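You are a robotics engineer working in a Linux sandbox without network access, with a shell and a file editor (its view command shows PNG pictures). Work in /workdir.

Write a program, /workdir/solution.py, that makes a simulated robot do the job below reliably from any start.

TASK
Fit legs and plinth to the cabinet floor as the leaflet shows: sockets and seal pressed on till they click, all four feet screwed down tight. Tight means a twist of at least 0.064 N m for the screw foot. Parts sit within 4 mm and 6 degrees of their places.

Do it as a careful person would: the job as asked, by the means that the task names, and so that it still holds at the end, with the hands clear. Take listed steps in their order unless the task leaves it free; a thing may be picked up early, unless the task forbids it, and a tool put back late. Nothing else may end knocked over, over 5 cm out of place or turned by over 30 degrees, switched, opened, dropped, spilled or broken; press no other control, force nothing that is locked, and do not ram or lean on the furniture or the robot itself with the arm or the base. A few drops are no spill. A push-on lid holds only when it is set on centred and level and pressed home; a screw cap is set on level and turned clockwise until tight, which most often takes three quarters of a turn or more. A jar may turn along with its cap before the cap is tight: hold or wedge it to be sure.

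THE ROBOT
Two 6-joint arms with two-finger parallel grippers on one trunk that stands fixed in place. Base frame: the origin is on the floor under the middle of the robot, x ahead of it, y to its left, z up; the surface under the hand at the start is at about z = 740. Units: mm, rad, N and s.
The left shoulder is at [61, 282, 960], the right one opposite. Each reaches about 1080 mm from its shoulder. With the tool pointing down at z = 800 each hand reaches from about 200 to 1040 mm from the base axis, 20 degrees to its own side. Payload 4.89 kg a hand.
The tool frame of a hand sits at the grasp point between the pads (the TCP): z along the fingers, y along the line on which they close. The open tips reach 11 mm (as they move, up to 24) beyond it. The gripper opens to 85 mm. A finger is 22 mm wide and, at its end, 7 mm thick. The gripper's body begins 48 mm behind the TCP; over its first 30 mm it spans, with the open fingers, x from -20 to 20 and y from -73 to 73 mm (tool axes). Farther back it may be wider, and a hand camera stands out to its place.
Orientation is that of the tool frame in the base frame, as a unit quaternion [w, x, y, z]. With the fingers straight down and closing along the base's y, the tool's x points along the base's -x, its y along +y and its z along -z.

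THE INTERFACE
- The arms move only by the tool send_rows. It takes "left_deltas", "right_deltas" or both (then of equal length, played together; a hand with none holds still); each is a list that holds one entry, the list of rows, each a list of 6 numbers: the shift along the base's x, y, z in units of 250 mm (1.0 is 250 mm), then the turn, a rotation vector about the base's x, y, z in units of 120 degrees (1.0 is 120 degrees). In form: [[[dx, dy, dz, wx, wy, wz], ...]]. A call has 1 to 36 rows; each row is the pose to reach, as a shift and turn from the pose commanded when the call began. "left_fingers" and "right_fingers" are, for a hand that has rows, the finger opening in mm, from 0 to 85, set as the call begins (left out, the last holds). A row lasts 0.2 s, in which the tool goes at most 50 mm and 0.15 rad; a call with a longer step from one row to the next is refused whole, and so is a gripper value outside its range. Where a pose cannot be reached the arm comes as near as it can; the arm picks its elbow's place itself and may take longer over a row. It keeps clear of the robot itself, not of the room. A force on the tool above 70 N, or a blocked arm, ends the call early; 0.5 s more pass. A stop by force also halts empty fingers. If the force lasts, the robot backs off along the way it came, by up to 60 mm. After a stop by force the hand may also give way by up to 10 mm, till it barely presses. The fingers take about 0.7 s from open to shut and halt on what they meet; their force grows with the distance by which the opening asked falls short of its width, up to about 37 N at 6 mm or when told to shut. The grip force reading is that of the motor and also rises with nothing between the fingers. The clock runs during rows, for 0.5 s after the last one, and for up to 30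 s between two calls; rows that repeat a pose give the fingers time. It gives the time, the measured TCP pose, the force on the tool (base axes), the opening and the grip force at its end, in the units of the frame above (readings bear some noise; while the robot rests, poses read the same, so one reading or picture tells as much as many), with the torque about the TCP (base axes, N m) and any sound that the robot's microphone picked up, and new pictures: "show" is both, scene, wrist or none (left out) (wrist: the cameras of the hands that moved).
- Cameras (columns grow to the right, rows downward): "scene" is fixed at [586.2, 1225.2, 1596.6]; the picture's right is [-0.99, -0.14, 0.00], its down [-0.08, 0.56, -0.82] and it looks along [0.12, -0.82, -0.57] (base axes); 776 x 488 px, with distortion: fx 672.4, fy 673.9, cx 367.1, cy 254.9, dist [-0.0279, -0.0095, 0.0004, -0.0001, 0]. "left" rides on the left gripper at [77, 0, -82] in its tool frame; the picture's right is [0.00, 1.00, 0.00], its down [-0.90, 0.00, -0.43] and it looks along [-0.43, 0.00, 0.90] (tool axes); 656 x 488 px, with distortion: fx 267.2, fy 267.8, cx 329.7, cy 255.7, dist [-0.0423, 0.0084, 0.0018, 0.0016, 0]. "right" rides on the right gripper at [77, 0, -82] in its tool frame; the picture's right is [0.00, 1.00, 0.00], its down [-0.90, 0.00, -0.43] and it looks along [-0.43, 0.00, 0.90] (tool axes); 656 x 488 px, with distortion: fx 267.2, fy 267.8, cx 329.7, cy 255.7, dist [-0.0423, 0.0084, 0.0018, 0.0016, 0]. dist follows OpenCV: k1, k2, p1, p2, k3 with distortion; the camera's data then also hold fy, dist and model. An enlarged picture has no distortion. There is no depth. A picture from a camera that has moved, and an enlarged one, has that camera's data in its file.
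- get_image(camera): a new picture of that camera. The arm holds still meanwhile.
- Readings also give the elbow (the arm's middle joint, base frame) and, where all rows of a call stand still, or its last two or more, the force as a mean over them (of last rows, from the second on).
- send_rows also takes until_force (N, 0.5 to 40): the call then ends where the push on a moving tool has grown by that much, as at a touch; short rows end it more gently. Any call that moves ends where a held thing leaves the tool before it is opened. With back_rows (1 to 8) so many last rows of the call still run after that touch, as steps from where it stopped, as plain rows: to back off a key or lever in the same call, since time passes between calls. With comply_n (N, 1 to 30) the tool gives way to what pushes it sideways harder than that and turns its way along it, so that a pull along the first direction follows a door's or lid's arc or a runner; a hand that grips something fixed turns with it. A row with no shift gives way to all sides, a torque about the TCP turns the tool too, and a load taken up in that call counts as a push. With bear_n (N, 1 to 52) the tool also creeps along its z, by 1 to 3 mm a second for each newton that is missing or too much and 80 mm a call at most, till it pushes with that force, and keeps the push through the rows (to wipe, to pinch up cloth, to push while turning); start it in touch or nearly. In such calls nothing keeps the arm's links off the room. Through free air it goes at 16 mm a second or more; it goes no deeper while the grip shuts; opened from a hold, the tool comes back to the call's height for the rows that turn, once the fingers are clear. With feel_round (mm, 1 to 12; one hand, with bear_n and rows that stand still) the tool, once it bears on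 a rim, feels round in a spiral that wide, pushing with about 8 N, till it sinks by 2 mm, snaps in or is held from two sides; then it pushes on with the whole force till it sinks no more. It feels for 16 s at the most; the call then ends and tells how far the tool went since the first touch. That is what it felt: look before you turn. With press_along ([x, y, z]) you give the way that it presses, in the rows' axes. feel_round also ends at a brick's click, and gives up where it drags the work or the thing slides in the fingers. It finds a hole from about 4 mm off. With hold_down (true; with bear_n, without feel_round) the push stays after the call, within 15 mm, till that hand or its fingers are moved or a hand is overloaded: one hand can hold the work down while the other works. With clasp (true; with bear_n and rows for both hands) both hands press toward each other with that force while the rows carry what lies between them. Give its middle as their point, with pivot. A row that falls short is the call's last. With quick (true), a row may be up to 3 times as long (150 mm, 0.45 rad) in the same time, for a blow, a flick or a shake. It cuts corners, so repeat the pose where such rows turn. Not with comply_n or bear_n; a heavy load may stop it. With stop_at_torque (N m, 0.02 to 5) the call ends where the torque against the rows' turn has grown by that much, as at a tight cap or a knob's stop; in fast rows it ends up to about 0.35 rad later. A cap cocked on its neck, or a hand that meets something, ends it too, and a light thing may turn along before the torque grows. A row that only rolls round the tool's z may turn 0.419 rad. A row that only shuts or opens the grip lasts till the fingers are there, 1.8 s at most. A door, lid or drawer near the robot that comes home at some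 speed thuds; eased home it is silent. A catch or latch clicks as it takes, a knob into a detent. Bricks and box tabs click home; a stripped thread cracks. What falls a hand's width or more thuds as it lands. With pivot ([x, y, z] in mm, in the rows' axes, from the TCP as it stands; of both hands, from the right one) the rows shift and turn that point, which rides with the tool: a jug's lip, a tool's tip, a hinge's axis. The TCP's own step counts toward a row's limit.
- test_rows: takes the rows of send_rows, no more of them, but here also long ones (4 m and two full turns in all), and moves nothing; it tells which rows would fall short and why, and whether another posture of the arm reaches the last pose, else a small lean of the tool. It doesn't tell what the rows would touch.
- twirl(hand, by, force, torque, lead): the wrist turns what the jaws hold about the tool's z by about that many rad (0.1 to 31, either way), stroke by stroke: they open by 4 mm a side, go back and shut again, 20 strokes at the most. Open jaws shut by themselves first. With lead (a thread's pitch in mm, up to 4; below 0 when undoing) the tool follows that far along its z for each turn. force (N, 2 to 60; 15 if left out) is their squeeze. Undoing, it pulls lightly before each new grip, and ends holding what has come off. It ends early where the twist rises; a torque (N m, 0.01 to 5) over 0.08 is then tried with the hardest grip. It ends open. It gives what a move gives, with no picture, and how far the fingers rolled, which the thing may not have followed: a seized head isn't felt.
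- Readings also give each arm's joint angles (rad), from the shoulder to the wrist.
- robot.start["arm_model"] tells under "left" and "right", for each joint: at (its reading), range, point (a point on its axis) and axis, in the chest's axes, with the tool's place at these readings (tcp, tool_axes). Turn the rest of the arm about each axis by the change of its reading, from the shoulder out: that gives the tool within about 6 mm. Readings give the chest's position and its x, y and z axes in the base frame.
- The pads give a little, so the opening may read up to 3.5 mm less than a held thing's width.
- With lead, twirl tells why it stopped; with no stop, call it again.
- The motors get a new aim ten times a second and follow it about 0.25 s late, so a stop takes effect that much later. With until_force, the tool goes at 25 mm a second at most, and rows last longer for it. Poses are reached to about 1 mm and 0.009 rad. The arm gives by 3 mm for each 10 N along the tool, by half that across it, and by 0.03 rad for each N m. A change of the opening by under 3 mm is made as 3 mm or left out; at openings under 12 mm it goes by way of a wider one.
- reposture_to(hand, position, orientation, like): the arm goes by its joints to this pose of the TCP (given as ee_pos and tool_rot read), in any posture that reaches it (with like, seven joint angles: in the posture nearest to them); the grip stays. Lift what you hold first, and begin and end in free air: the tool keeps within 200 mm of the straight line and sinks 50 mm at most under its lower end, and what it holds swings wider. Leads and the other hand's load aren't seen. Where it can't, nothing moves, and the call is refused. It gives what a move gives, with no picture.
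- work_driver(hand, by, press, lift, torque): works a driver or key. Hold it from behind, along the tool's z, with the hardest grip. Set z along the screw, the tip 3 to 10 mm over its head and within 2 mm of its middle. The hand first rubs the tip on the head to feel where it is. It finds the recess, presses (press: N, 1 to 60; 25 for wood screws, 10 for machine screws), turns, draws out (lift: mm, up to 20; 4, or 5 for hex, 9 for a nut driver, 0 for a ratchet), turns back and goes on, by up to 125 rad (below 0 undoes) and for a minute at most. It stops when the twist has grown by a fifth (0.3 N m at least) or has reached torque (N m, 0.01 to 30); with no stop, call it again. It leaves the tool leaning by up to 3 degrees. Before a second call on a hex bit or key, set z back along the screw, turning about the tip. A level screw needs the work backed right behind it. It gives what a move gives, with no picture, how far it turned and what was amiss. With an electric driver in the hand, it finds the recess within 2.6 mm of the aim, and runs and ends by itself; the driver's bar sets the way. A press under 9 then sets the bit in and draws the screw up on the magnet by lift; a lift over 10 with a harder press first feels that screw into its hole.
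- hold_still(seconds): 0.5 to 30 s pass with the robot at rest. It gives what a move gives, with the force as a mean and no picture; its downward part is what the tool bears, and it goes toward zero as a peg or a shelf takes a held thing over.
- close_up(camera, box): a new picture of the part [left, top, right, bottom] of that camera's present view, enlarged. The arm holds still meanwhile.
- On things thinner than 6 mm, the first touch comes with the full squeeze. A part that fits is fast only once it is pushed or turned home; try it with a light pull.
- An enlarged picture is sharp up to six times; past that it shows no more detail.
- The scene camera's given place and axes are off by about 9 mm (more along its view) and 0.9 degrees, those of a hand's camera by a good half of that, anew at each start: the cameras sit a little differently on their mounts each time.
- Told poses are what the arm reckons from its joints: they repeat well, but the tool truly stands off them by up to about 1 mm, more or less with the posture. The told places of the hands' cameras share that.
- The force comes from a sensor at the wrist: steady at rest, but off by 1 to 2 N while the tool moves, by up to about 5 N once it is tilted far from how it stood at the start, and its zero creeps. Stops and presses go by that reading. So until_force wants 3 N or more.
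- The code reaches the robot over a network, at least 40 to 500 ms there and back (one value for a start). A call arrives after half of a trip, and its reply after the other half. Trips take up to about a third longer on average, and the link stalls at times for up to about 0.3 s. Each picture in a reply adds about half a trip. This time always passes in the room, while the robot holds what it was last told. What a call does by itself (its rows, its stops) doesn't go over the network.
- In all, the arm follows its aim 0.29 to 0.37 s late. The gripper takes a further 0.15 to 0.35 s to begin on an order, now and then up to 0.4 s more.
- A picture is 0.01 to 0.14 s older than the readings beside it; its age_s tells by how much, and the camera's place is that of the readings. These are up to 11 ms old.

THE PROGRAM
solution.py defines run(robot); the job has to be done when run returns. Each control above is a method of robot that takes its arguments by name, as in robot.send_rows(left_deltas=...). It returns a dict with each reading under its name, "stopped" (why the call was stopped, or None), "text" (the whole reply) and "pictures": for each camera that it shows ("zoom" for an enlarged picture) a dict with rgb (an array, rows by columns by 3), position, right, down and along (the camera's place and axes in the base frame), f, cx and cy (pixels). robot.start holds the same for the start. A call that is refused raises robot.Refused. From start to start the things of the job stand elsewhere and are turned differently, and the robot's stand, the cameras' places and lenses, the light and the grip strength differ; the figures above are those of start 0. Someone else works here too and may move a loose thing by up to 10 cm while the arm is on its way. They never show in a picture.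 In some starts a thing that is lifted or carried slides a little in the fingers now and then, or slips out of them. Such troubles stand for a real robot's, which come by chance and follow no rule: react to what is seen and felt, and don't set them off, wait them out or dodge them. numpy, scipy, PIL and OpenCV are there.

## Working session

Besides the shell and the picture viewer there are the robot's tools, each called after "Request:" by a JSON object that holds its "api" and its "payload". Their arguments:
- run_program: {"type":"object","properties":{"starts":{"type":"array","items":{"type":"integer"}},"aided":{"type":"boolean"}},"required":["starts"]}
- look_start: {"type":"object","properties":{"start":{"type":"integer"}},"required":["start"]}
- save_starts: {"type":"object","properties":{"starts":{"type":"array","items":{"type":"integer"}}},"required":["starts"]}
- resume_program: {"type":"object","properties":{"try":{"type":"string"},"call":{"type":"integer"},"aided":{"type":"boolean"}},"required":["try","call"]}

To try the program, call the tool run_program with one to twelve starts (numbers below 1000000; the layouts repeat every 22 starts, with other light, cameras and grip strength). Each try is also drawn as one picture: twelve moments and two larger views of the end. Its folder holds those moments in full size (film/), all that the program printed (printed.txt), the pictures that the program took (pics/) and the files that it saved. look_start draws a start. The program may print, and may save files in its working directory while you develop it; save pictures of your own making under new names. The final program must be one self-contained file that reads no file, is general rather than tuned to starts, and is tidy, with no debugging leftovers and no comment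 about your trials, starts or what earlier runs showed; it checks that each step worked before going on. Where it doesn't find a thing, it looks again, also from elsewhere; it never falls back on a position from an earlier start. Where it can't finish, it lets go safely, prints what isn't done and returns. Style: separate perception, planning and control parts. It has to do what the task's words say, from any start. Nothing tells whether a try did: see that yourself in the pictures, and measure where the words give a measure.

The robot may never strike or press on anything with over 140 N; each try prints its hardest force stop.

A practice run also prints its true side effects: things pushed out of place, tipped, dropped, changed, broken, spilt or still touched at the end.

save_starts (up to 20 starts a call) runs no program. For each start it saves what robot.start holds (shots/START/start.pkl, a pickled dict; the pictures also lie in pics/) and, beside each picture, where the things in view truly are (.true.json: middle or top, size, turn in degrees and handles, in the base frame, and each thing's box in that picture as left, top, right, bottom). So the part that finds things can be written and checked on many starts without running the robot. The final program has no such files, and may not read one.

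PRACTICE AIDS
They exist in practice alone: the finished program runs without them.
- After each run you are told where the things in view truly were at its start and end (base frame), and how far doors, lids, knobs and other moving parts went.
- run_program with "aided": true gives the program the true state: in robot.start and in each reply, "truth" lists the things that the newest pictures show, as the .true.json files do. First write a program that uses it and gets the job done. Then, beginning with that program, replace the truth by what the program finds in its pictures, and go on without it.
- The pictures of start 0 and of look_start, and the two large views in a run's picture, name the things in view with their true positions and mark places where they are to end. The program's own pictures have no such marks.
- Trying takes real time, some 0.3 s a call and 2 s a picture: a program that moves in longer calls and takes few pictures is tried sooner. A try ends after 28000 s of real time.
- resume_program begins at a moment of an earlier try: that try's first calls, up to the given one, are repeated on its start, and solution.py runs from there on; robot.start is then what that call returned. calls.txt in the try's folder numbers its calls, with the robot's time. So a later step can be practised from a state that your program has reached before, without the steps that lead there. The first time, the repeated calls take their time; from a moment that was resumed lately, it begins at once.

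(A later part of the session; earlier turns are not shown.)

```bash
cd /workdir; cat src/a_geometry.py
```

```text
"""Fit the legs and the plinth to a cabinet floor, in the order of the leaflet.

The file has five parts: geometry (shapes of the kit and of the robot), perception (finding
things in pictures), planning (grasps, regrasps and paths), control (moving the arms) and the
job itself. Lengths are in mm, and a pose is a 4 x 4 matrix.
"""
import collections
import contextlib
import functools
import itertools
from dataclasses import dataclass

import cv2
import numpy as np
from scipy import ndimage, optimize
from scipy.spatial.transform import Rotation

# ======================================================================================
# Geometry
# ======================================================================================

inv = np.linalg.inv
norm = np.linalg.norm
UP = np.array([0.0, 0.0, 1.0])


def shift(x=0.0, y=0.0, z=0.0):
    pose = np.eye(4)
    pose[:3, 3] = x, y, z
    return pose


def spin(rotvec):
    pose = np.eye(4)
    pose[:3, :3] = Rotation.from_rotvec(rotvec).as_matrix()
    return pose


def turn(axis, degrees):
    return spin(np.radians(degrees) * np.eye(3)["xyz".index(axis)])


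def apply(pose, points):
    """Points (M, 3) carried by one pose, or by each of a stack of poses."""
    return points @ np.swapaxes(pose[..., :3, :3], -1, -2) + pose[..., None, :3, 3]


def nudge(pose, twist, about):
    """The pose shifted by twist[:3] and turned by twist[3:] about a point."""
    return shift(*(about + twist[:3])) @ spin(twist[3:]) @ shift(*-about) @ pose


def turn_between(a, b):
    """Rotation vector, in base axes, that takes the axes of pose a to those of pose b."""
    return Rotation.from_matrix(b[:3, :3] @ a[:3, :3].T).as_rotvec()


def blend(a, b, share):
    pose = spin(share * turn_between(a, b)) @ a
    pose[:3, 3] = a[:3, 3] + share * (b[:3, 3] - a[:3, 3])
    return pose


def heading(pose):
    return np.degrees(np.arctan2(pose[1, 0], pose[0, 0]))


def lean(pose):
    return np.degrees(np.arccos(np.clip(pose[..., 2, 2], -1, 1)))


def grid(*axes):
    return np.stack(np.meshgrid(*axes, indexing="ij"), -1).reshape(-1, len(axes))


def spaced(low, high, step):
    return np.linspace(low, high, int(np.ceil(abs(high - low) / step)) + 1)


def circle(radius, step):
    angles = spaced(0, 2 * np.pi, min(step / radius, 0.8))[:-1]
    return np.c_[np.cos(angles), np.sin(angles), np.zeros(len(angles))]


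class Solids:
    """A set of boxes and round rods, each with a frame of its own."""

    def __init__(self, frames=(), halves=(), rounds=()):
        self.frames = np.reshape(frames, (-1, 4, 4)).astype(float)
        self.halves = np.reshape(halves, (-1, 3)).astype(float)
        self.rounds = np.array(rounds, bool)

    def __add__(self, other):
        return Solids(np.concatenate([self.frames, other.frames]),
                      np.concatenate([self.halves, other.halves]),
                      np.concatenate([self.rounds, other.rounds]))

    def __iter__(self):
        return zip(self.frames, self.halves, self.rounds)

    def moved(self, pose):
        return Solids(pose @ self.frames, self.halves, self.rounds)

    def grown(self, by):
        return Solids(self.frames, np.maximum(self.halves + by, 0.01), self.rounds)

    def local(self, points):
        return (points - self.frames[:, None, :3, 3]) @ self.frames[:, :3, :3]

    def distances(self, points):
        """Signed distance of each point (columns) from each solid (rows)."""
        p = np.abs(self.local(points))
        p[self.rounds, :, 0] = np.hypot(p[self.rounds, :, 0], p[self.rounds, :, 1])
        p[self.rounds, :, 1] = -1e6
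        p -= self.halves[:, None]
        return norm(np.maximum(p, 0), axis=2) + np.minimum(p.max(2), 0)

    def distance(self, points):
        return self.distances(points).min(0, initial=1e3)

    def only(self, keep):
        return Solids(self.frames[keep], self.halves[keep], self.rounds[keep])

    def near(self, point, reach):
        return self.only(self.distances(point[None])[:, 0] < reach)

    def hide(self, points, eye):
        """Which of the points these solids hide from the eye."""
        start = self.local(points)
        way = self.local(eye[None]) - start
        way[np.abs(way) < 1e-9] = 1e-9
        a, b = (-self.halves[:, None] - start) / way, (self.halves[:, None] - start) / way
        enter, leave = np.minimum(a, b), np.maximum(a, b)
        s, w = start[self.rounds, :, :2], way[self.rounds, :, :2]
        square = (w * w).sum(2)
        middle = -(s * w).sum(2) / square
        chord = middle ** 2 - ((s * s).sum(2) - self.halves[self.rounds, :1] ** 2) / square
        chord = np.sign(chord) * np.sqrt(np.abs(chord))
        enter[self.rounds, :, :2] = (middle - chord)[..., None]
        leave[self.rounds, :, :2] = (middle + chord)[..., None]
        return (np.maximum(enter.max(2), 0) < np.minimum(leave.min(2), 1)).any(0)

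    def corners(self):
        """For each solid, points whose convex hull it is."""
        for frame, half, is_round in self:
            if is_round:
                ring = circle(1, 0.4)
                unit = np.r_[ring + UP, ring - UP]
            else:
                unit = grid((-1, 1), (-1, 1), (-1, 1))
            yield apply(frame, unit * half)

    def skin(self, step):
        """Points spread over the outer surface."""
        found = []
        for frame, half, is_round in self:
            if is_round:
                ring = circle(half[0], step) * half[0]
                points = np.concatenate([ring + UP * z for z in spaced(-half[2], half[2], step)]
                                        + [np.array([UP, -UP]) * half[2]])
            else:
                points = grid(*(spaced(-h, h, step) for h in half))
                points = points[(np.abs(points) > half - 1e-6).any(1)]
            found.append(apply(frame, points))
        points = np.concatenate(found)
        return points[self.distance(points) > -0.5]


def box(x0, x1, y0, y1, z0, z1):
    low, high = np.array([x0, y0, z0]), np.array([x1, y1, z1])
    return Solids(shift(*(low + high) / 2), np.abs(high - low) / 2, [False])


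def rod(radius, z0, z1, x=0.0, y=0.0):
    return Solids(shift(x, y, (z0 + z1) / 2), [radius, radius, (z1 - z0) / 2], [True])


def rod_between(a, b, radius):
    way = (b - a) / norm(b - a)
    frame = shift(*a)
    frame[:3, :3] = Rotation.align_vectors(way, UP)[0].as_matrix()
    return rod(radius, 0, norm(b - a)).moved(frame)


def joined(solids):
    return sum(solids, Solids())


def line_edge(a, b, step=3.0):
    """Edge samples are rows of a point and the direction of the edge there."""
    a, b = np.array(a, float), np.array(b, float)
    count = max(2, int(norm(b - a) / step))
    points = a + np.outer((np.arange(count) + 1) / (count + 1), b - a)
    return np.c_[points, np.tile((b - a) / norm(b - a), (count, 1))]


def round_edge(radius, z, x=0.0, y=0.0, step=3.0):
    ring = circle(radius, step)
    return np.c_[ring * radius + (x, y, z), np.cross(UP, ring)]


def moved_edges(pose, edges):
    return np.c_[apply(pose, edges[:, :3]), edges[:, 3:] @ pose[:3, :3].T]


def square_edge(x0, x1, y0, y1, z, step=3.0):
    ends = [(x0, y0, z), (x1, y0, z), (x1, y1, z), (x0, y1, z)]
    return np.concatenate([line_edge(ends[i - 1], ends[i], step) for i in range(4)])


def box_edges(x0, x1, y0, y1, z0, z1, step=3.0):
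    posts = [line_edge((x, y, z0), (x, y, z1), step) for x in (x0, x1) for y in (y0, y1)]
    return np.concatenate(posts + [square_edge(x0, x1, y0, y1, z, step) for z in (z0, z1)])


class Shape:
    """What a kind of thing looks like and what room it takes, in its own frame."""

    def __init__(self, name, tone, solids, edges, barrels=(), folds=1, bore=None, lookalikes=()):
        self.name, self.tone, self.solids = name, tone, solids
        self.edges = np.concatenate(edges)
        self.barrels = barrels        # (x, y, radius, z0, z1) of round walls seen in outline
        self.folds = folds            # turns about z that look the same; 0 if it is round
        self.bore = bore or Solids()  # room inside the solids that is in fact empty
        corners = np.concatenate(list(solids.corners()))
        self.middle = (corners.min(0) + corners.max(0)) / 2
        self.radius = norm(corners - self.middle, axis=1).max()
        self.skin = solids.skin(max(7.0, self.radius / 12))
        self.round, self.long = folds not in (1, 2), self.radius > 100
        self.lookalikes = [shift(*self.middle) @ twist @ shift(*-self.middle)
                           for twist in lookalikes]

    def centre(self, pose):
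        return apply(pose, self.middle[None])[..., 0, :]

    def differs(self, a, b):
        """How far two poses lie apart, in mm and degrees; the roll of a round thing is ignored."""
        if self.round:
            angle = lean(inv(a) @ b)
        else:
            angle = np.degrees(norm(turn_between(self.twin_near(a, b), b)))
        return norm(self.centre(a) - self.centre(b)), angle

    def twins(self):
        """The turns of the frame that leave the thing as it is."""
        count = self.folds or 12
        return np.array([turn("z", 360 * i / count) for i in range(count)])

    def twin_near(self, pose, other):
        return min(pose @ self.twins(), key=lambda twin: norm(turn_between(twin, other)))

    def outline(self, eye):
        """All edge samples for an eye at this place, hidden ones included."""
        found = [self.edges]
        for x, y, radius, z0, z1 in self.barrels:
            away = np.hypot(eye[0] - x, eye[1] - y)
            if away > 1.2 * radius:
                toward, spread = np.arctan2(eye[1] - y, eye[0] - x), np.arccos(radius / away)
                for angle in (toward - spread, toward + spread):
                    at = x + radius * np.cos(angle), y + radius * np.sin(angle)
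                    found.append(line_edge((*at, z0), (*at, z1), 2.0))
        return np.concatenate(found)


# The origin of a part is on its axis at its lower face, and z points up as the part is fitted.
SOCKET = Shape(
    "leg socket", "grey",
    box(-33, 33, -25, 25, 0, 5) + rod(22, 5, 29) + rod(21, 29, 30)
    + rod(4.7, -10, 0, x=-20) + rod(4.7, -10, 0, x=20),
    [box_edges(-32.7, 32.7, -24.7, 24.7, 0.3, 4.7), round_edge(21, 30),
     square_edge(-11.35, 11.35, -11.35, 11.35, 30, 1.5)],
    barrels=[(0, 0, 22, 5, 29)], folds=2,
    lookalikes=[turn("z", roll) for roll in range(30, 180, 30)])
TUBE = Shape(
    "leg tube", "grey", box(-11, 11, -11, 11, 0, 24) + rod(16, 24, 98) + rod(14, 98, 100),
    [box_edges(-10.8, 10.8, -10.8, 10.8, 0.2, 24, 1.5), round_edge(16, 24), round_edge(14, 100)],
    barrels=[(0, 0, 16, 24, 78), (0, 0, 15.7, 78, 98)], folds=4,
    lookalikes=[turn("y", end) @ turn("z", roll) for end in (0, 180) for roll in range(0, 90, 18)]
    + [shift(z=-20), shift(z=20)])
CLIP = Shape(
    "plinth clip", "red",
    rod(21, 0, 14) + box(20, 47, -6.5, 6.5, 0, 8) + rod(4, 8, 19, x=40) + rod(1.5, 19, 24, x=40),
    [round_edge(radius, z) for radius in (16.5, 21) for z in (0, 14)]
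    + [round_edge(4, 19, x=40, step=1.5), round_edge(1.5, 24, x=40),
       box_edges(20, 46.8, -6.3, 6.3, 0.2, 7.8, 2.0)],
    barrels=[(0, 0, 21, 0, 14), (40, 0, 4, 8, 19)], bore=rod(16.5, -20, 34),
    lookalikes=[shift(z=-10) @ turn("x", 180)])
FOOT = Shape(
    "screw foot", "grey", rod(20, 0, 24) + rod(26.8, 24, 34),
    [round_edge(20, 0), round_edge(26.8, 24), round_edge(26.8, 34)],
    barrels=[(0, 0, 20, 0, 24), (0, 0, 26.8, 24, 34)], folds=0, lookalikes=[turn("x", 180)])
BOARD = Shape(
    "plinth board", "blue",
    box(-150, 150, -8, 8, 0, 115)
    + joined(box(x - 13.5, x + 13.5, 8, 36, 40, 45) + box(x - 13.5, x + 13.5, 8, 11, 45, 64)
             for x in (-100, 100)),
    [box_edges(-149.8, 149.8, -7.8, 7.8, 0.2, 114.8, 6.0)]
    + [line_edge((x, -7.8, 114.8), (x, 7.8, 114.8), 1.5) for x in (-149.8, 149.8)]
    + [edge for x in (-100, 100)
       for edge in (box_edges(x - 13.5, x + 13.5, 11, 36, 40, 45, 2.0),
                    square_edge(x - 6.75, x + 6.75, 21.25, 30.75, 45, 1.5),
                    box_edges(x - 13.5, x + 13.5, 8, 11, 45, 64))],
    lookalikes=[shift(y=-28) @ turn("z", 180), turn("y", 180), shift(y=-28) @ turn("x", 180)])
SEAL = Shape(
    "plinth seal", "white",
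    box(-150, 150, -11.5, 11.5, 11, 14)
    + joined(box(-150, 150, 8.5 * side, 11.5 * side, 0, 11) for side in (-1, 1)),
    [square_edge(-149.8, 149.8, -11.3, 11.3, 13.8, 4.0)]
    + [line_edge((-150, y, 0), (150, y, 0), 4.0) for y in (-11.3, -8.6, 8.6, 11.3)]
    + [line_edge((x, -11.3, 13.8), (x, 11.3, 13.8), 1.5) for x in (-149.8, 149.8)]
    + [line_edge((x, y, 0), (x, y, 11), 2.0)
       for x in (-150, 150) for y in (-11.3, -8.6, 8.6, 11.3)],
    folds=2, lookalikes=[turn("x", roll) for roll in (90, 180, 270)])

# The floor's origin is the middle of its upper face, with x toward the yellow stripe.
LEGS = [(x, y) for x in (45, -85) for y in (-100, 100)]
HOLES = np.array([(x, y + side, 0.0) for x, y in LEGS for side in (-20, 20)])
STRIPE = (103.5, 118.5)
FLOOR = Shape(
    "cabinet floor", "white", box(-130, 130, -150, 150, -18, 0),
    [square_edge(-130, 130, -150, 150, 0, 10.0)]
    + [line_edge((x, -150, 0), (x, 150, 0), 12.0) for x in STRIPE]
    + [round_edge(5, 0, x, y) for x, y, _ in HOLES])
LEAFLET = Shape(
    "leaflet", "white", box(0, 297, -210, 210, -130, 0).moved(turn("y", -60)),
    [moved_edges(turn("y", -60), square_edge(0, 297, -210, 210, 0, 10.0))])

# What stands fixed around the floor, in the floor's frame.
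BENCH_Z, TRAY_Z = -30.0, -18.0
BENCH = box(-205, 495, -600, 600, -90, BENCH_Z)
TRAY = box(-165, 165, -445, 445, BENCH_Z, TRAY_Z)
FIXTURES = (
    joined(box(x - 4, x + 4, y - 28, y + 28, TRAY_Z, -6)
           for x in (-141, -109, -56, -24) for y in (300, 400))
    + joined(box(30, 150, *span, TRAY_Z, 5) for span in ((289, 303), (327, 383), (407, 421)))
    + joined(box(*span, 289, 421, TRAY_Z, 5) for span in ((30, 42), (66, 114), (138, 150)))
    + joined(box(x * 100, x * 141, y * 151, y * 161, TRAY_Z, -7)
             + box(x * 131, x * 141, y * 118, y * 161, TRAY_Z, -7)
             for x in (-1, 1) for y in (-1, 1))
    + joined(box(x * 115, x * 139, y - 5, y + 5, TRAY_Z, 12) for x in (-1, 1) for y in (-432, -404))
    + box(-110, 110, -361, -349, TRAY_Z, 0))

# Where each part belongs, in the floor's frame.
SEATS = {
    SOCKET: [shift(x, y, 0) @ turn("z", 90) for x, y in LEGS],
    TUBE: [shift(x, y, 8) for x, y in LEGS],
    CLIP: [shift(x, y, 30) for x, y in LEGS[:2]],
    FOOT: [shift(x, y, 86) for x, y in LEGS],
    BOARD: [shift(111, 0, 0) @ turn("z", 90)],
    SEAL: [shift(111, 0, 104) @ turn("z", 90)],
}
BASE = Shape("floor with its sockets", "white",
             FLOOR.solids + joined(SOCKET.solids.moved(seat) for seat in SEATS[SOCKET]),
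             [FLOOR.edges] + [moved_edges(seat, SOCKET.edges) for seat in SEATS[SOCKET]])


@dataclass
class Joint:
    """How a kind of part goes onto what carries it, its host."""
    entry: float    # height over its seat at which it meets the host
    home: float     # height under which it is surely in
    zone: Solids    # where it does so; the host's edges in there are the marks to aim by
    push: float     # N
    wiggle: float   # degrees by which it is turned to and fro if it catches
    slant: float    # degrees of slant of the hand that begin to matter
    releases: list  # where it may be let go, relative to its seat, each with a cost
    snaps: bool = False


def rocked(degrees, y, z):
    return shift(0, y, z) @ turn("x", degrees) @ shift(0, -y, -z)


JOINTS = {
    SOCKET: Joint(10, -3, rod(30, -1, 1), 50, 4, 20, [(shift(), 0)], snaps=True),
    TUBE: Joint(22, 4, rod(25, 21, 23), 10, 7, 35, [(shift(), 0)]),
    CLIP: Joint(78, 4, rod(20, 77, 79), 8, 3, 30, [(shift(z=z), z / 7) for z in (0, 7, 14)]),
    FOOT: Joint(22, 4, rod(20, 21, 23), 6, 7, 25, [(shift(z=9), 0)]),
    BOARD: Joint(14, 7, rod(9, 37, 56, -100, 26) + rod(9, 37, 56, 100, 26), 8, 1.2, 50,
                 [(shift(), 0), (rocked(-4, 26, 42), 3)]),
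    SEAL: Joint(11, -3, box(-150, 150, -9, 9, 10, 12), 50, 0.7, 40, [(shift(), 0)], snaps=True),
}

FINGERS_DOWN = turn("y", 180)
WIDE_OPEN = 85.0


def finger_reach(gap):
    """How far the finger tips reach beyond the TCP; the linkage swings them out as they shut."""
    return 24 - 57.15 * (0.995 - np.sqrt(1 - (gap / 114.3 - 0.1) ** 2))


def slanted_link(y0, z0, y1, z1, half_width, half_thickness):
    length = np.hypot(y1 - y0, z1 - z0)
    link = box(-half_width, half_width, -half_thickness, half_thickness, -5, length + 5)
    return link.moved(shift(0, y0, z0) @ spin([np.arctan2(y0 - y1, z1 - z0), 0, 0]))


@functools.lru_cache(maxsize=None)
def finger_solids(gap):
    """Both fingers with their links, in the tool's frame."""
    tip, pad = finger_reach(gap), gap / 2
    elbow = np.interp(gap, (16, 50, 85), (58, 66, 64)), np.interp(gap, (16, 85), (-68, -86))
    finger = (box(-11, 11, pad, pad + 7, tip - 38, tip)
              + box(-11, 11, pad + 7, pad + 13, tip - 42, tip - 6)
              + box(-14, 14, pad + 2, pad + 33, tip - 57, tip - 40)
              + slanted_link(13, -77, pad + 8, tip - 45, 20, 6)
              + slanted_link(*elbow, pad + 27, tip - 52, 12, 7))
    return finger + finger.moved(turn("z", 180))


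PALM = box(-20, 20, -42, 42, -103, -62) + box(-20, 20, -20, 20, -62, -46)
LENS = np.array([77.0, 0.0, -82.0])
HAND_BODY = (rod(39, -195, -103) + box(-56, -30, -16, 16, -120, -82)
             + box(-14, 14, -14, 14, -28, 0).moved(shift(*LENS) @ turn("y", -25.5))
             + box(38, 75, -8, 8, -127, -100))


@functools.lru_cache(maxsize=None)
def hand_solids(gap):
    return finger_solids(gap) + PALM + HAND_BODY


@functools.lru_cache(maxsize=None)
def hand_skin(gap):
    """Points on the hand, close together at the finger tips."""
    fingers = finger_solids(gap)
    fine = fingers.skin(7.5)
    coarse = (fingers + PALM + HAND_BODY).skin(20.0)
    return np.r_[fine[fine[:, 2] > finger_reach(gap) - 24], coarse]


class Kinematics:
    """Closed-form kinematics of one arm, with the elbow up and the wrist as at the start."""

    FREE = [0, 1, 3, 4, 5, 6]

    def __init__(self, start, side):
        model = start["arm_model"][side]
        points = np.array(model["point"])[self.FREE]
        axes = np.array(model["axis"])[self.FREE]
        self.sign = 1.0 if side == "left" else -1.0
        self.base = points[0] + start["chest position"]
        self.limits = np.array(model["range"])[self.FREE]
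        across = axes[1] / norm(axes[1])
        steps = np.diff(points, axis=0)
        self.upper, self.fore = norm(np.cross(steps[1:3], across), axis=1)
        self.offset = (points[4] - points[0]) @ across
        self.link = abs(steps[4] @ axes[4])
        self.tool = abs((np.array(model["tcp"]) - points[4]) @ axes[5])

    def solve(self, poses):
        """Joint angles for a stack of poses, and the room (mm) that is left to the arm's reach.

        The room is negative where a pose is out of reach or beyond a joint's range.
        """
        wrist = poses[..., :3, 3] - self.tool * poses[..., :3, 2] - self.base
        radius = np.maximum(np.hypot(wrist[..., 0], wrist[..., 1]), abs(self.offset) + 1)
        head = np.arctan2(wrist[..., 1], wrist[..., 0]) - np.arcsin(self.offset / radius)
        cos, sin = np.cos(head)[..., None], np.sin(head)[..., None]
        ahead = cos * poses[..., 0, :3] + sin * poses[..., 1, :3]
        aside = cos * poses[..., 1, :3] - sin * poses[..., 0, :3]
        axes = np.stack([ahead, aside, poses[..., 2, :3]], -2)
        x, z = axes[..., 0], axes[..., 2]
        bend = np.arccos(np.clip(-self.sign * z[..., 1], -1, 1))
        pitch = np.arctan2(-z[..., 0], -z[..., 2])
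        back = np.stack([-np.cos(pitch), 0 * pitch, np.sin(pitch)], -1)
        roll = np.arctan2((x * np.cross(z, back)).sum(-1), (x * back).sum(-1))
        out = np.sqrt(radius ** 2 - self.offset ** 2) + self.link * back[..., 0]
        high = wrist[..., 2] + self.link * back[..., 2]
        span = np.hypot(out, high)
        elbow = np.arccos(np.clip((span ** 2 - self.upper ** 2 - self.fore ** 2)
                                  / (2 * self.upper * self.fore), -1, 1))
        shoulder = np.arctan2(out, high) - np.arctan2(self.fore * np.sin(elbow),
                                                      self.upper + self.fore * np.cos(elbow))
        joints = np.stack([-self.sign * head, shoulder, elbow, shoulder + elbow - pitch, bend,
                           -self.sign * roll], -1)
        spare = np.minimum(joints - self.limits[:, 0], self.limits[:, 1] - joints)
        allowed = ((np.delete(spare, 2, -1).min(-1) > 0.1) & (np.sin(bend) > 0.3)
                   & (joints[..., 3] > 0.45) & (elbow < 2.5))
        return joints, np.where(allowed, self.upper + self.fore - 0.3 - span, -1e3)

    def chain(self, joints):
        """The tool's pose, and the corners of the arm from the shoulder to the wrist."""
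        q = joints
        frame = shift(*self.base) @ spin([0, 0, -self.sign * q[0]])
        frame = frame @ spin([0, q[1], 0])
        corners = [(frame @ (0, self.offset, 0, 1))[:3]]
        frame = frame @ shift(z=self.upper)
        corners += [(frame @ (0, self.offset, 0, 1))[:3], frame[:3, 3]]
        frame = frame @ spin([0, q[2], 0]) @ shift(z=self.fore)
        corners.append(frame[:3, 3])
        frame = frame @ shift(y=self.offset) @ spin([0, -q[3], 0])
        corners.append(frame[:3, 3])
        frame = frame @ shift(x=self.link) @ spin([self.sign * (q[4] - np.pi / 2), 0, 0])
        corners.append(frame[:3, 3])
        tool = frame @ FINGERS_DOWN @ spin([0, 0, -self.sign * q[5]]) @ shift(z=self.tool)
        corners.append((tool @ (0, 0, -195, 1))[:3])
        return tool, np.array(corners)

    def balls(self, joints):
        """Centres and radii of balls that hold the arm, the hand apart."""
        _, corners = self.chain(joints)
        centres, radii = [corners[3:4]], [80]
        for a, b, count, radius in zip(corners, corners[1:], (6, 3, 8, 3, 3, 2),
                                       (70, 70, 66, 66, 62, 56)):
            centres.append(np.linspace(a, b, count))
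            radii += [radius] * count
        return np.concatenate(centres), np.array(radii, float)
```

```bash
cd /workdir; rm -f s[0-9]*_*.jpg; cat src/b_perception.py | sed -n 1,400p
```

```text
# ======================================================================================
# Perception
# ======================================================================================

def camera_pose(picture):
    pose = shift(*picture["position"])
    axes = np.array([picture["right"], picture["down"], picture["along"]]).T
    pose[:3, :3] = Rotation.from_matrix(axes).as_matrix()
    return pose


class View:
    """A picture freed of distortion, with its camera's place and what blocks its sight."""

    def __init__(self, picture, correction=np.eye(4), blockers=Solids()):
        self.f, self.centre = picture["f"], np.array([picture["cx"], picture["cy"]])
        self.rgb = np.ascontiguousarray(picture["rgb"])
        self.size = np.array(self.rgb.shape[1::-1])
        self.told, self.blockers = camera_pose(picture), blockers
        self.pose = self.told @ correction
        self.tray = None  # the colour in which it shows the tray, once that is worked out
        if "dist" in picture:
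            (cx, cy), f = self.centre, self.f
            given, wanted = (np.array([[f, 0, cx], [0, fy, cy], [0, 0, 1.0]])
                             for fy in (picture.get("fy", f), f))
            maps = cv2.initUndistortRectifyMap(given, np.array(picture["dist"], float), None,
                                               wanted, tuple(self.size), cv2.CV_32FC1)
            self.rgb = cv2.remap(self.rgb, *maps, cv2.INTER_CUBIC, borderMode=cv2.BORDER_REPLICATE)

    @property
    def eye(self):
        return self.pose[:3, 3]

    def correct(self, correction):
        self.pose = self.told @ correction
        self.__dict__.pop("blind", None)

    def project(self, points):
        """Pixel places and depths of points."""
        local = (points - self.eye) @ self.pose[:3, :3]
        depth = local[..., 2]
        return local[..., :2] * (self.f / np.maximum(depth, 2.0))[..., None] + self.centre, depth

    def on_plane(self, pixels, plane):
        """Where the rays through pixels meet the xy plane of a pose, in that pose's frame."""
        camera = inv(plane) @ self.pose
        rays = np.c_[(pixels - self.centre) / self.f, np.ones(len(pixels))] @ camera[:3, :3].T
        return camera[:3, 3] - rays * (camera[2, 3] / rays[:, 2:])

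    def frames(self, pixels, depth, margin=0.0):
        return ((pixels > margin) & (pixels < self.size - 1 - margin)).all(-1) & (depth > 20)

    def silhouette(self, solids):
        mask = np.zeros(self.rgb.shape[:2], np.uint8)
        for corners in solids.corners():
            pixels, depth = self.project(corners)
            if depth.min() > 0:
                outline = cv2.convexHull(np.rint(pixels.clip(-9e3, 9e3) * 8).astype(np.int32))
                cv2.fillConvexPoly(mask, outline, 1, shift=3)
        return mask > 0

    def blind(self):
        return self.silhouette(self.blockers.grown(1.5))

    @functools.lru_cache(maxsize=10)
    def slopes(self):
        """The structure tensor of the picture, with colour counting more than brightness."""
        root = np.sqrt(self.rgb.astype(np.float32) + 4)
        mixed = cv2.GaussianBlur(2 * root - 1.2 * root.mean(2, keepdims=True), (0, 0), 0.7)
        dx, dy = (cv2.Scharr(mixed, -1, *order, scale=1 / 32) for order in ((1, 0), (0, 1)))
        return np.dstack([(dx * dx - dy * dy).mean(2), 2 * (dx * dy).mean(2)])

    def edges_across(self, pixels, normals, reach):
        """Offsets (px) and strengths (0 to 1) of the best edges along each normal."""
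        offsets = np.arange(-reach - 1, reach + 2)
        places = (pixels[:, None] + offsets[:, None] * normals[:, None]).astype(np.float32)
        tensor = cv2.remap(self.slopes(), places, None, cv2.INTER_LINEAR)
        nx, ny = normals.T[..., None]
        slope = np.sqrt(np.maximum(tensor[..., 0] * (nx * nx - ny * ny)
                                   + tensor[..., 1] * 2 * nx * ny, 0))
        before, here, after = slope[:, :-2], slope[:, 1:-1], slope[:, 2:]
        peaks = np.where((here > before) & (here >= after), here, 0)
        fine = offsets[1:-1] + (before - after) / np.minimum(2 * (before + after - 2 * here), -1e-6)
        best = np.argsort(-peaks / (1 + np.abs(offsets[1:-1]) / reach), axis=1)[:, :4]
        fine, peaks = (np.take_along_axis(values, best, 1) for values in (fine, peaks))
        return np.where(peaks > 0, fine, 0), peaks ** 2 / (peaks ** 2 + 0.2 ** 2)

    def read(self, image, points):
        """The values of a per-pixel image at points, and which of the points are in sight."""
        matrix = inv(self.pose)[:3].astype(np.float32)
        x, y, z = matrix[:, :3] @ points.T.astype(np.float32) + matrix[:, 3:]
        scale = np.float32(self.f) / np.maximum(z, 2)
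        (cx, cy), (width, height) = (self.centre + 0.5).tolist(), self.size.tolist()
        column, row = (x * scale + cx).astype(np.int32), (y * scale + cy).astype(np.int32)
        sight = (column > 0) & (column < width) & (row > 0) & (row < height) & (z > 20)
        index = np.where(sight, row * width + column, 0)
        return image.reshape(-1, *image.shape[2:])[index], sight & ~self.blind.ravel()[index]


def dark_spots(view):
    """Centres of the small dark spots on bright ground in a picture."""
    grey = cv2.cvtColor(view.rgb, cv2.COLOR_RGB2GRAY).astype(np.float32) + 1
    ground = cv2.morphologyEx(grey, cv2.MORPH_CLOSE,
                              cv2.getStructuringElement(cv2.MORPH_ELLIPSE, (25, 25)))
    shade = grey / ground
    _, _, stats, _ = cv2.connectedComponentsWithStats((shade < 0.7).astype(np.uint8))
    bright, spots = 0.7 * np.percentile(grey, 98), []
    for x, y, width, height, area in stats[1:]:
        patch = np.s_[y - 2:y + height + 2, x - 2:x + width + 2]
        if (5 < area < 400 and area > 0.5 * width * height and min(x, y) >= 2
                and np.percentile(grey[patch], 80) > bright and not view.blind[patch].any()):
            row, column = ndimage.center_of_mass(np.clip((0.92 - shade[patch]) / 0.4, 0, 1))
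            spots.append((x - 2 + column, y - 2 + row))
    return np.reshape(spots, (-1, 2))


def match_holes(view, floor):
    """The floor's holes that a picture shows: their places on the floor and in the picture."""
    spots = dark_spots(view)
    places = view.on_plane(spots, floor)
    near = (np.abs(places[:, :2]) < (150, 190)).all(1)
    spots, places = spots[near], places[near]
    best = np.empty((0, 3)), np.empty((0, 2))
    for angle, place, hole in itertools.product((0, -7, 7, -14, 14), places, HOLES):
        if norm(place - hole) < 60:
            holes = apply(turn("z", angle), HOLES - hole) + place
            gaps = norm(places[None] - holes[:, None], axis=2)
            found = gaps.min(1) < 13
            if found.sum() > max(len(best[0]), 4):
                best = HOLES[found], spots[gaps.argmin(1)[found]]
    return best


def calibrate(views, floor):
    """How a hand's camera truly sits and where the floor lies, from pictures of its holes."""
    matches = [(view, *match_holes(view, floor)) for view in views]
    matches = [match for match in matches if len(match[1])]
    if len(matches) < 3:
        return None

    def unpack(x):
        return (shift(*x[:3]) @ spin(x[3:6] / 1e3),
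                floor @ shift(*x[6:9]) @ spin([0, 0, x[9] / 1e3]))

    def errors(x):
        correction, pose = unpack(x)
        found = [x[:6] / (50, 50, 50, 100, 100, 100)]
        for view, holes, spots in matches:
            view.pose = view.told @ correction
            found.append((view.project(apply(pose, holes))[0] - spots).ravel())
        return np.concatenate(found)

    rough = optimize.least_squares(errors, np.zeros(10), loss="soft_l1")
    fine = optimize.least_squares(errors, rough.x, loss="cauchy", f_scale=0.4)
    return unpack(fine.x) if np.median(np.abs(errors(fine.x))) < 0.5 else None


@dataclass
class Fit:
    """A pose found in pictures; quality is the share of the expected edges that show there."""
    pose: np.ndarray
    quality: float
    samples: int

    @property
    def merit(self):
        """Grows with each edge sample that shows, and falls with each that does not."""
        return (self.quality - 0.25) * self.samples

    @property
    def rank(self):
        """For comparing poses of one thing, of which some show more edges than others."""
        return self.quality * self.samples ** 0.25


def edge_evidence(shape, pose, view, others, reach):
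    """For each edge sample in sight: its pixel shift per twist, and the edges found near it."""
    outline = shape.outline(apply(inv(pose), view.eye[None])[0])
    points, ways = apply(pose, outline[:, :3]), outline[:, 3:] @ pose[:3, :3].T
    pixels, depth = view.project(points)
    keep = view.frames(pixels, depth, 4)
    if keep.any():
        hiders = shape.solids.grown(-0.7).moved(pose) + view.blockers + others
        keep[keep] = ~hiders.hide(points[keep], view.eye)
    across = np.cross(points - view.eye, ways)
    keep &= norm(across, axis=1) > 0.25 * norm(points - view.eye, axis=1)
    if not keep.any():
        return None
    points, pixels, depth, across = points[keep], pixels[keep], depth[keep], across[keep]
    normals = (across @ view.pose[:3, :3])[:, :2]
    length = norm(normals, axis=1, keepdims=True)
    gain = across / length * (view.f / depth[:, None])
    jacobian = np.c_[gain, np.cross(points - apply(pose, shape.middle[None]), gain)]
    span = max(3, int(reach * view.f / depth.mean() + 1))
    return jacobian, *view.edges_across(pixels, normals / length, span)


def fit_edges(shape, guess, views, others=Solids(), reaches=(5, 3, 1.5), slack=(10, 0.3)):
    """Draw a shape's edges onto those of the pictures.

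    The reaches (mm) are how far each round searches. The slack is how far the guess may be off,
    in mm and rad, as one pair or for each of the six freedoms in the base axes.
    """
    stiffness = np.diag(1 / np.repeat(slack, 6 // len(slack)) ** 2)
    pose, moved = guess, np.zeros(6)
    for reach in reaches:
        found = [edge_evidence(shape, pose, view, others, reach) for view in views]
        found = [evidence for evidence in found if evidence]
        if not found:
            return Fit(guess, 0.0, 0)
        jacobian, offsets, strengths = map(np.concatenate, zip(*found))
        scale = norm(jacobian[:, :3], axis=1, keepdims=True)
        twist = np.zeros(6)
        for share in (0.6, 0.5, 0.4, 0.3, 0.25, 0.2, 0.2, 0.2):
            spread = np.maximum(share * reach * scale, 0.6)
            errors = offsets - (jacobian @ twist)[:, None]
            belief = strengths * np.exp(-0.5 * (errors / spread) ** 2)
            weights = belief / (belief.sum(1, keepdims=True) + 0.25) / spread ** 2 / 8
            twist = np.linalg.solve((jacobian.T * weights.sum(1)) @ jacobian + stiffness,
                                    jacobian.T @ (weights * offsets).sum(1) - stiffness @ moved)
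        moved += twist
        pose = nudge(pose, twist, apply(pose, shape.middle[None])[0])
    errors = (offsets - (jacobian @ twist)[:, None]) / np.maximum(0.6 * scale, 0.8)
    return Fit(pose, (strengths * np.exp(-0.5 * errors ** 2)).max(1).mean(), len(offsets))


def floor_guesses(view, height):
    """Poses of the floor that put its holes on the dark spots of a picture, best first."""
    places, guesses = view.on_plane(dark_spots(view), shift(z=height)), []
    spans = norm(places[:, None] - places, axis=2)
    for first, second in itertools.permutations(HOLES, 2):
        way = second - first
        for i, j in np.argwhere(np.triu(np.abs(spans / norm(way) - 1) < 0.06)):
            seen = places[j] - places[i]
            yaw = np.arctan2(np.cross(way, seen)[2], way @ seen)
            pose = shift(*places[i]) @ spin(yaw * UP) @ shift(*-first)
            misses = norm(apply(pose, HOLES)[:, None] - places, axis=2).min(1)
            guesses.append((np.minimum(misses, 12).mean(), shift(z=height) @ pose))
    distinct = []
    for _, pose in sorted(guesses, key=lambda guess: guess[0]):
        if len(distinct) < 24 and all(norm(pose - other) > 15 for other in distinct):
            distinct.append(pose)
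    return distinct


def find_floor(views, height):
    """The rough pose of the cabinet floor, from its holes, its outline and its stripe."""
    fits = [fit_edges(FLOOR, guess, [view], reaches=(10, 6, 4, 2), slack=(20, 0.05))
            for view in views for guess in floor_guesses(view, height)]
    fit = max(fits, key=lambda fit: fit.merit, default=None)
    log("floor", [f"{f.merit:3.0f}:{f.quality:.2f}/{heading(f.pose):.0f}" for f in fits])  # DEV
    if fit and fit.quality > 0.72 and fit.samples > 50:
        return shift(*fit.pose[:2, 3], height) @ turn("z", heading(fit.pose))
    return None


def ramp(values, low, high):
    return np.clip((values - low) / (high - low), 0, 1)


def tray_colour(view, floor):
    """The logarithm of the wooden tray's colour in a picture, or None if too little shows."""
    places = grid(np.arange(-160, 161, 10), np.r_[-440:-170:10, 180:441:10], [TRAY_Z])
    colours, sight = view.read(view.rgb, apply(floor, places))
    colours = np.log(colours[sight] + 6.0)
    if len(colours) < 40:
        return None
    warmth = colours[:, 0] - colours[:, 2]
    return np.median(colours[warmth >= np.percentile(warmth, 25)], axis=0)


def tones_of(view):
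    """Maps of how surely each pixel of a view shows wood, red, blue or white.

    Colours are taken relative to the tray's, which cancels the camera's cast and exposure.
    """
    colour = np.log(cv2.GaussianBlur(view.rgb.astype(np.float32), (0, 0), 0.7) + 6)
    r, g, b = cv2.split(colour - view.tray.astype(np.float32))
    red = ramp(r - 2 * g + b, 0.2, 0.45)
    wood = ramp(r - b, -0.37, -0.25) * (1 - red) * ramp(g, -1.3, -0.9)
    return {"red": red, "wood": wood, "blue": ramp(r - b, -0.52, -0.64),
            "white": ramp(g, 0.5, 0.75) * (1 - wood), "pale": ramp(g, 0.1, 0.5) * (1 - wood)}


def find_leaflet(views, floor):
    """The pose of the leaflet, which leans on its stand beyond the floor's stripe."""
    slope = turn("y", -60)
    rim = square_edge(0, 297, -210, 210, 0, 45)
    inner, outer = (apply(slope, rim[:, :3] + by * np.cross(rim[:, 3:], UP)) for by in (-9, 9))
    best = floor @ shift(250, 0, BENCH_Z + 5)
    for moves in (grid(np.arange(-110, 111, 12), np.arange(-380, 381, 12), np.arange(-28, 29, 4)),
                  grid(np.arange(-12, 13, 3), np.arange(-12, 13, 3), np.arange(-4, 5, 1))):
        turns = {angle: turn("z", angle) for angle in set(moves[:, 2])}
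        poses = np.array([turns[angle] for angle in moves[:, 2]])
        poses[:, :2, 3] = moves[:, :2]
        poses = best @ poses
        total, count = np.zeros((2, len(poses)))
        for view in views:
            pale = tones_of(view)["pale"]
            for pair in zip(inner, outer):
                (a, sight_a), (b, sight_b) = (view.read(pale, apply(poses, point[None])[:, 0])
                                              for point in pair)
                total += (a - b) * sight_a * sight_b
                count += sight_a & sight_b
        best = poses[np.argmax(total / (count + 100))]
    fit = fit_edges(LEAFLET, best, views, reaches=(8, 4, 2), slack=(20, 20, 1, 0.01, 0.01, 0.1))
    return fit.pose if fit.quality > 0.3 else None


def emptiness(view, tone, floor, known):
    """Per pixel: how surely no thing of this tone lies along its ray, and how much that tells."""
    tones = tones_of(view)
    panel = view.silhouette(FLOOR.solids.moved(floor))
    bare = np.maximum(tones["wood"], tones["white"] * panel)
    empty = {"grey": bare, "red": 1 - tones["red"], "white": 1 - tones["white"],
             "blue": np.maximum(bare, 0.6 * (1 - tones["blue"]))}[tone]
    coarse = grid(*(np.arange(0, size, 4) + 1.5 for size in view.size))
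    ground = view.on_plane(coarse, floor @ shift(z=BENCH_Z))
    ahead = view.project(apply(floor @ shift(z=BENCH_Z), ground))[1] > 0
    bench = ahead & (BENCH.distance(ground + UP * BENCH_Z) < 0.1)
    bench = cv2.resize(bench.reshape(-1, len(range(0, view.size[1], 4))).T.astype(np.uint8),
                       tuple(view.size), interpolation=cv2.INTER_NEAREST)
    telling = (bench > 0) & ~view.silhouette(known) | (tone in ("red", "blue"))
    return np.dstack([empty, np.maximum(empty, telling)])


def portions(count, size=10000):
    """Slices by which to work through a long array in little memory."""
    return [slice(first, first + size) for first in range(0, count, size)]


class Hull:
    """The room that things of one tone may fill, carved out of a block by many pictures."""

    STEP = 4.0

    def __init__(self, tone, views, floor, region, known):
        low, high = region
        self.frame, self.tone, self.views, self.known = floor @ shift(*low), tone, views, known
        axes = [np.arange(0, size, self.STEP, np.float32) for size in np.subtract(high, low)]
        points = apply(self.frame.astype(np.float32), grid(*axes))
        fill, cells = np.zeros(len(points), np.float32), np.arange(len(points), dtype=np.int32)
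        votes = np.zeros((len(points), 2), np.float32)
        for number, view in enumerate(views):
            empty = emptiness(view, tone, floor, known)
            for part in portions(len(points)):
                vote, sight = view.read(empty, points[part])
                away = np.square(points[part] - view.eye.astype(np.float32)) @ np.ones(3, np.float32)
                votes[part] += vote * (sight * ramp(away, 800 ** 2, 400 ** 2))[:, None]
            if number % 2:
                left = votes[:, 0] < 1.2 + 0.45 * votes[:, 1]
                points, cells, votes = points[left], cells[left], votes[left]
        share = ramp((votes[:, 0] + 0.8) / (votes[:, 1] + 1.4), 0.5, 0.22)
        points, cells, share = points[share > 0], cells[share > 0], share[share > 0]
        solids = known + (BENCH + TRAY).moved(floor)
        for part in portions(len(points)):
            fill[cells[part]] = share[part] * (solids.distance(points[part]) > 1.5)
        self.fill = fill.reshape([len(axis) for axis in axes])

    def clear(self, solids):
        cells = np.argwhere(self.fill > 0)
        for part in portions(len(cells)):
            taken = solids.distance(apply(self.frame, cells[part] * self.STEP)) < 3
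            self.fill[tuple(cells[part][taken].T)] = 0

    def proposals(self, shape, places, each):
        """For each of the most likely places, poses in which a shape fills the hull well."""
        if shape.long:
            return self.long_proposals(shape)
        turns, inside, shell = template(shape)
        margin = int(shape.radius / self.STEP) + 6
        fill = np.pad(np.uint8(self.fill * 255), margin)
        strides, flat = np.array(fill.strides, np.int32), fill.ravel()
        inside, shell = (np.rint(p / self.STEP).astype(np.int32) @ strides for p in (inside, shell))

        def scores(cell, which=slice(None)):
            index = np.int32((cell + margin) @ strides)
            return flat[index + inside[which]].mean(1) - 0.7 * flat[index + shell[which]].mean(1)

        thick = ndimage.uniform_filter(self.fill, 5 if shape.tone == "grey" else 7)[::2, ::2, ::2]
        cells = 2 * np.argwhere(thick > (0.5 if shape.tone == "grey" else 0.07))
        rough = np.array([scores(cell, slice(None, None, 1 + len(turns) // 300)).max()
                          for cell in cells])
        found = []
        while len(cells) and len(found) < places and rough.max() > 30:
            around = cells[rough.argmax()] + grid(*[(-1, 0, 1)] * 3)
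            fine = np.array([scores(cell) for cell in around])
            poses = []
            for k in np.argsort(-fine.max(0) - 20 * turns[:, 2, 2] ** 9)[:25 * each]:
                pose = self.frame @ shift(*around[fine[:, k].argmax()] * self.STEP) @ turns[k]
                if len(poses) < each and all(shape.differs(pose, old)[1] > 28 for old in poses):
                    poses.append(pose)
            found.append(poses)
            far = norm(cells - around[13], axis=1) * self.STEP > 24
            cells, rough = cells[far], rough[far]
        return found
```

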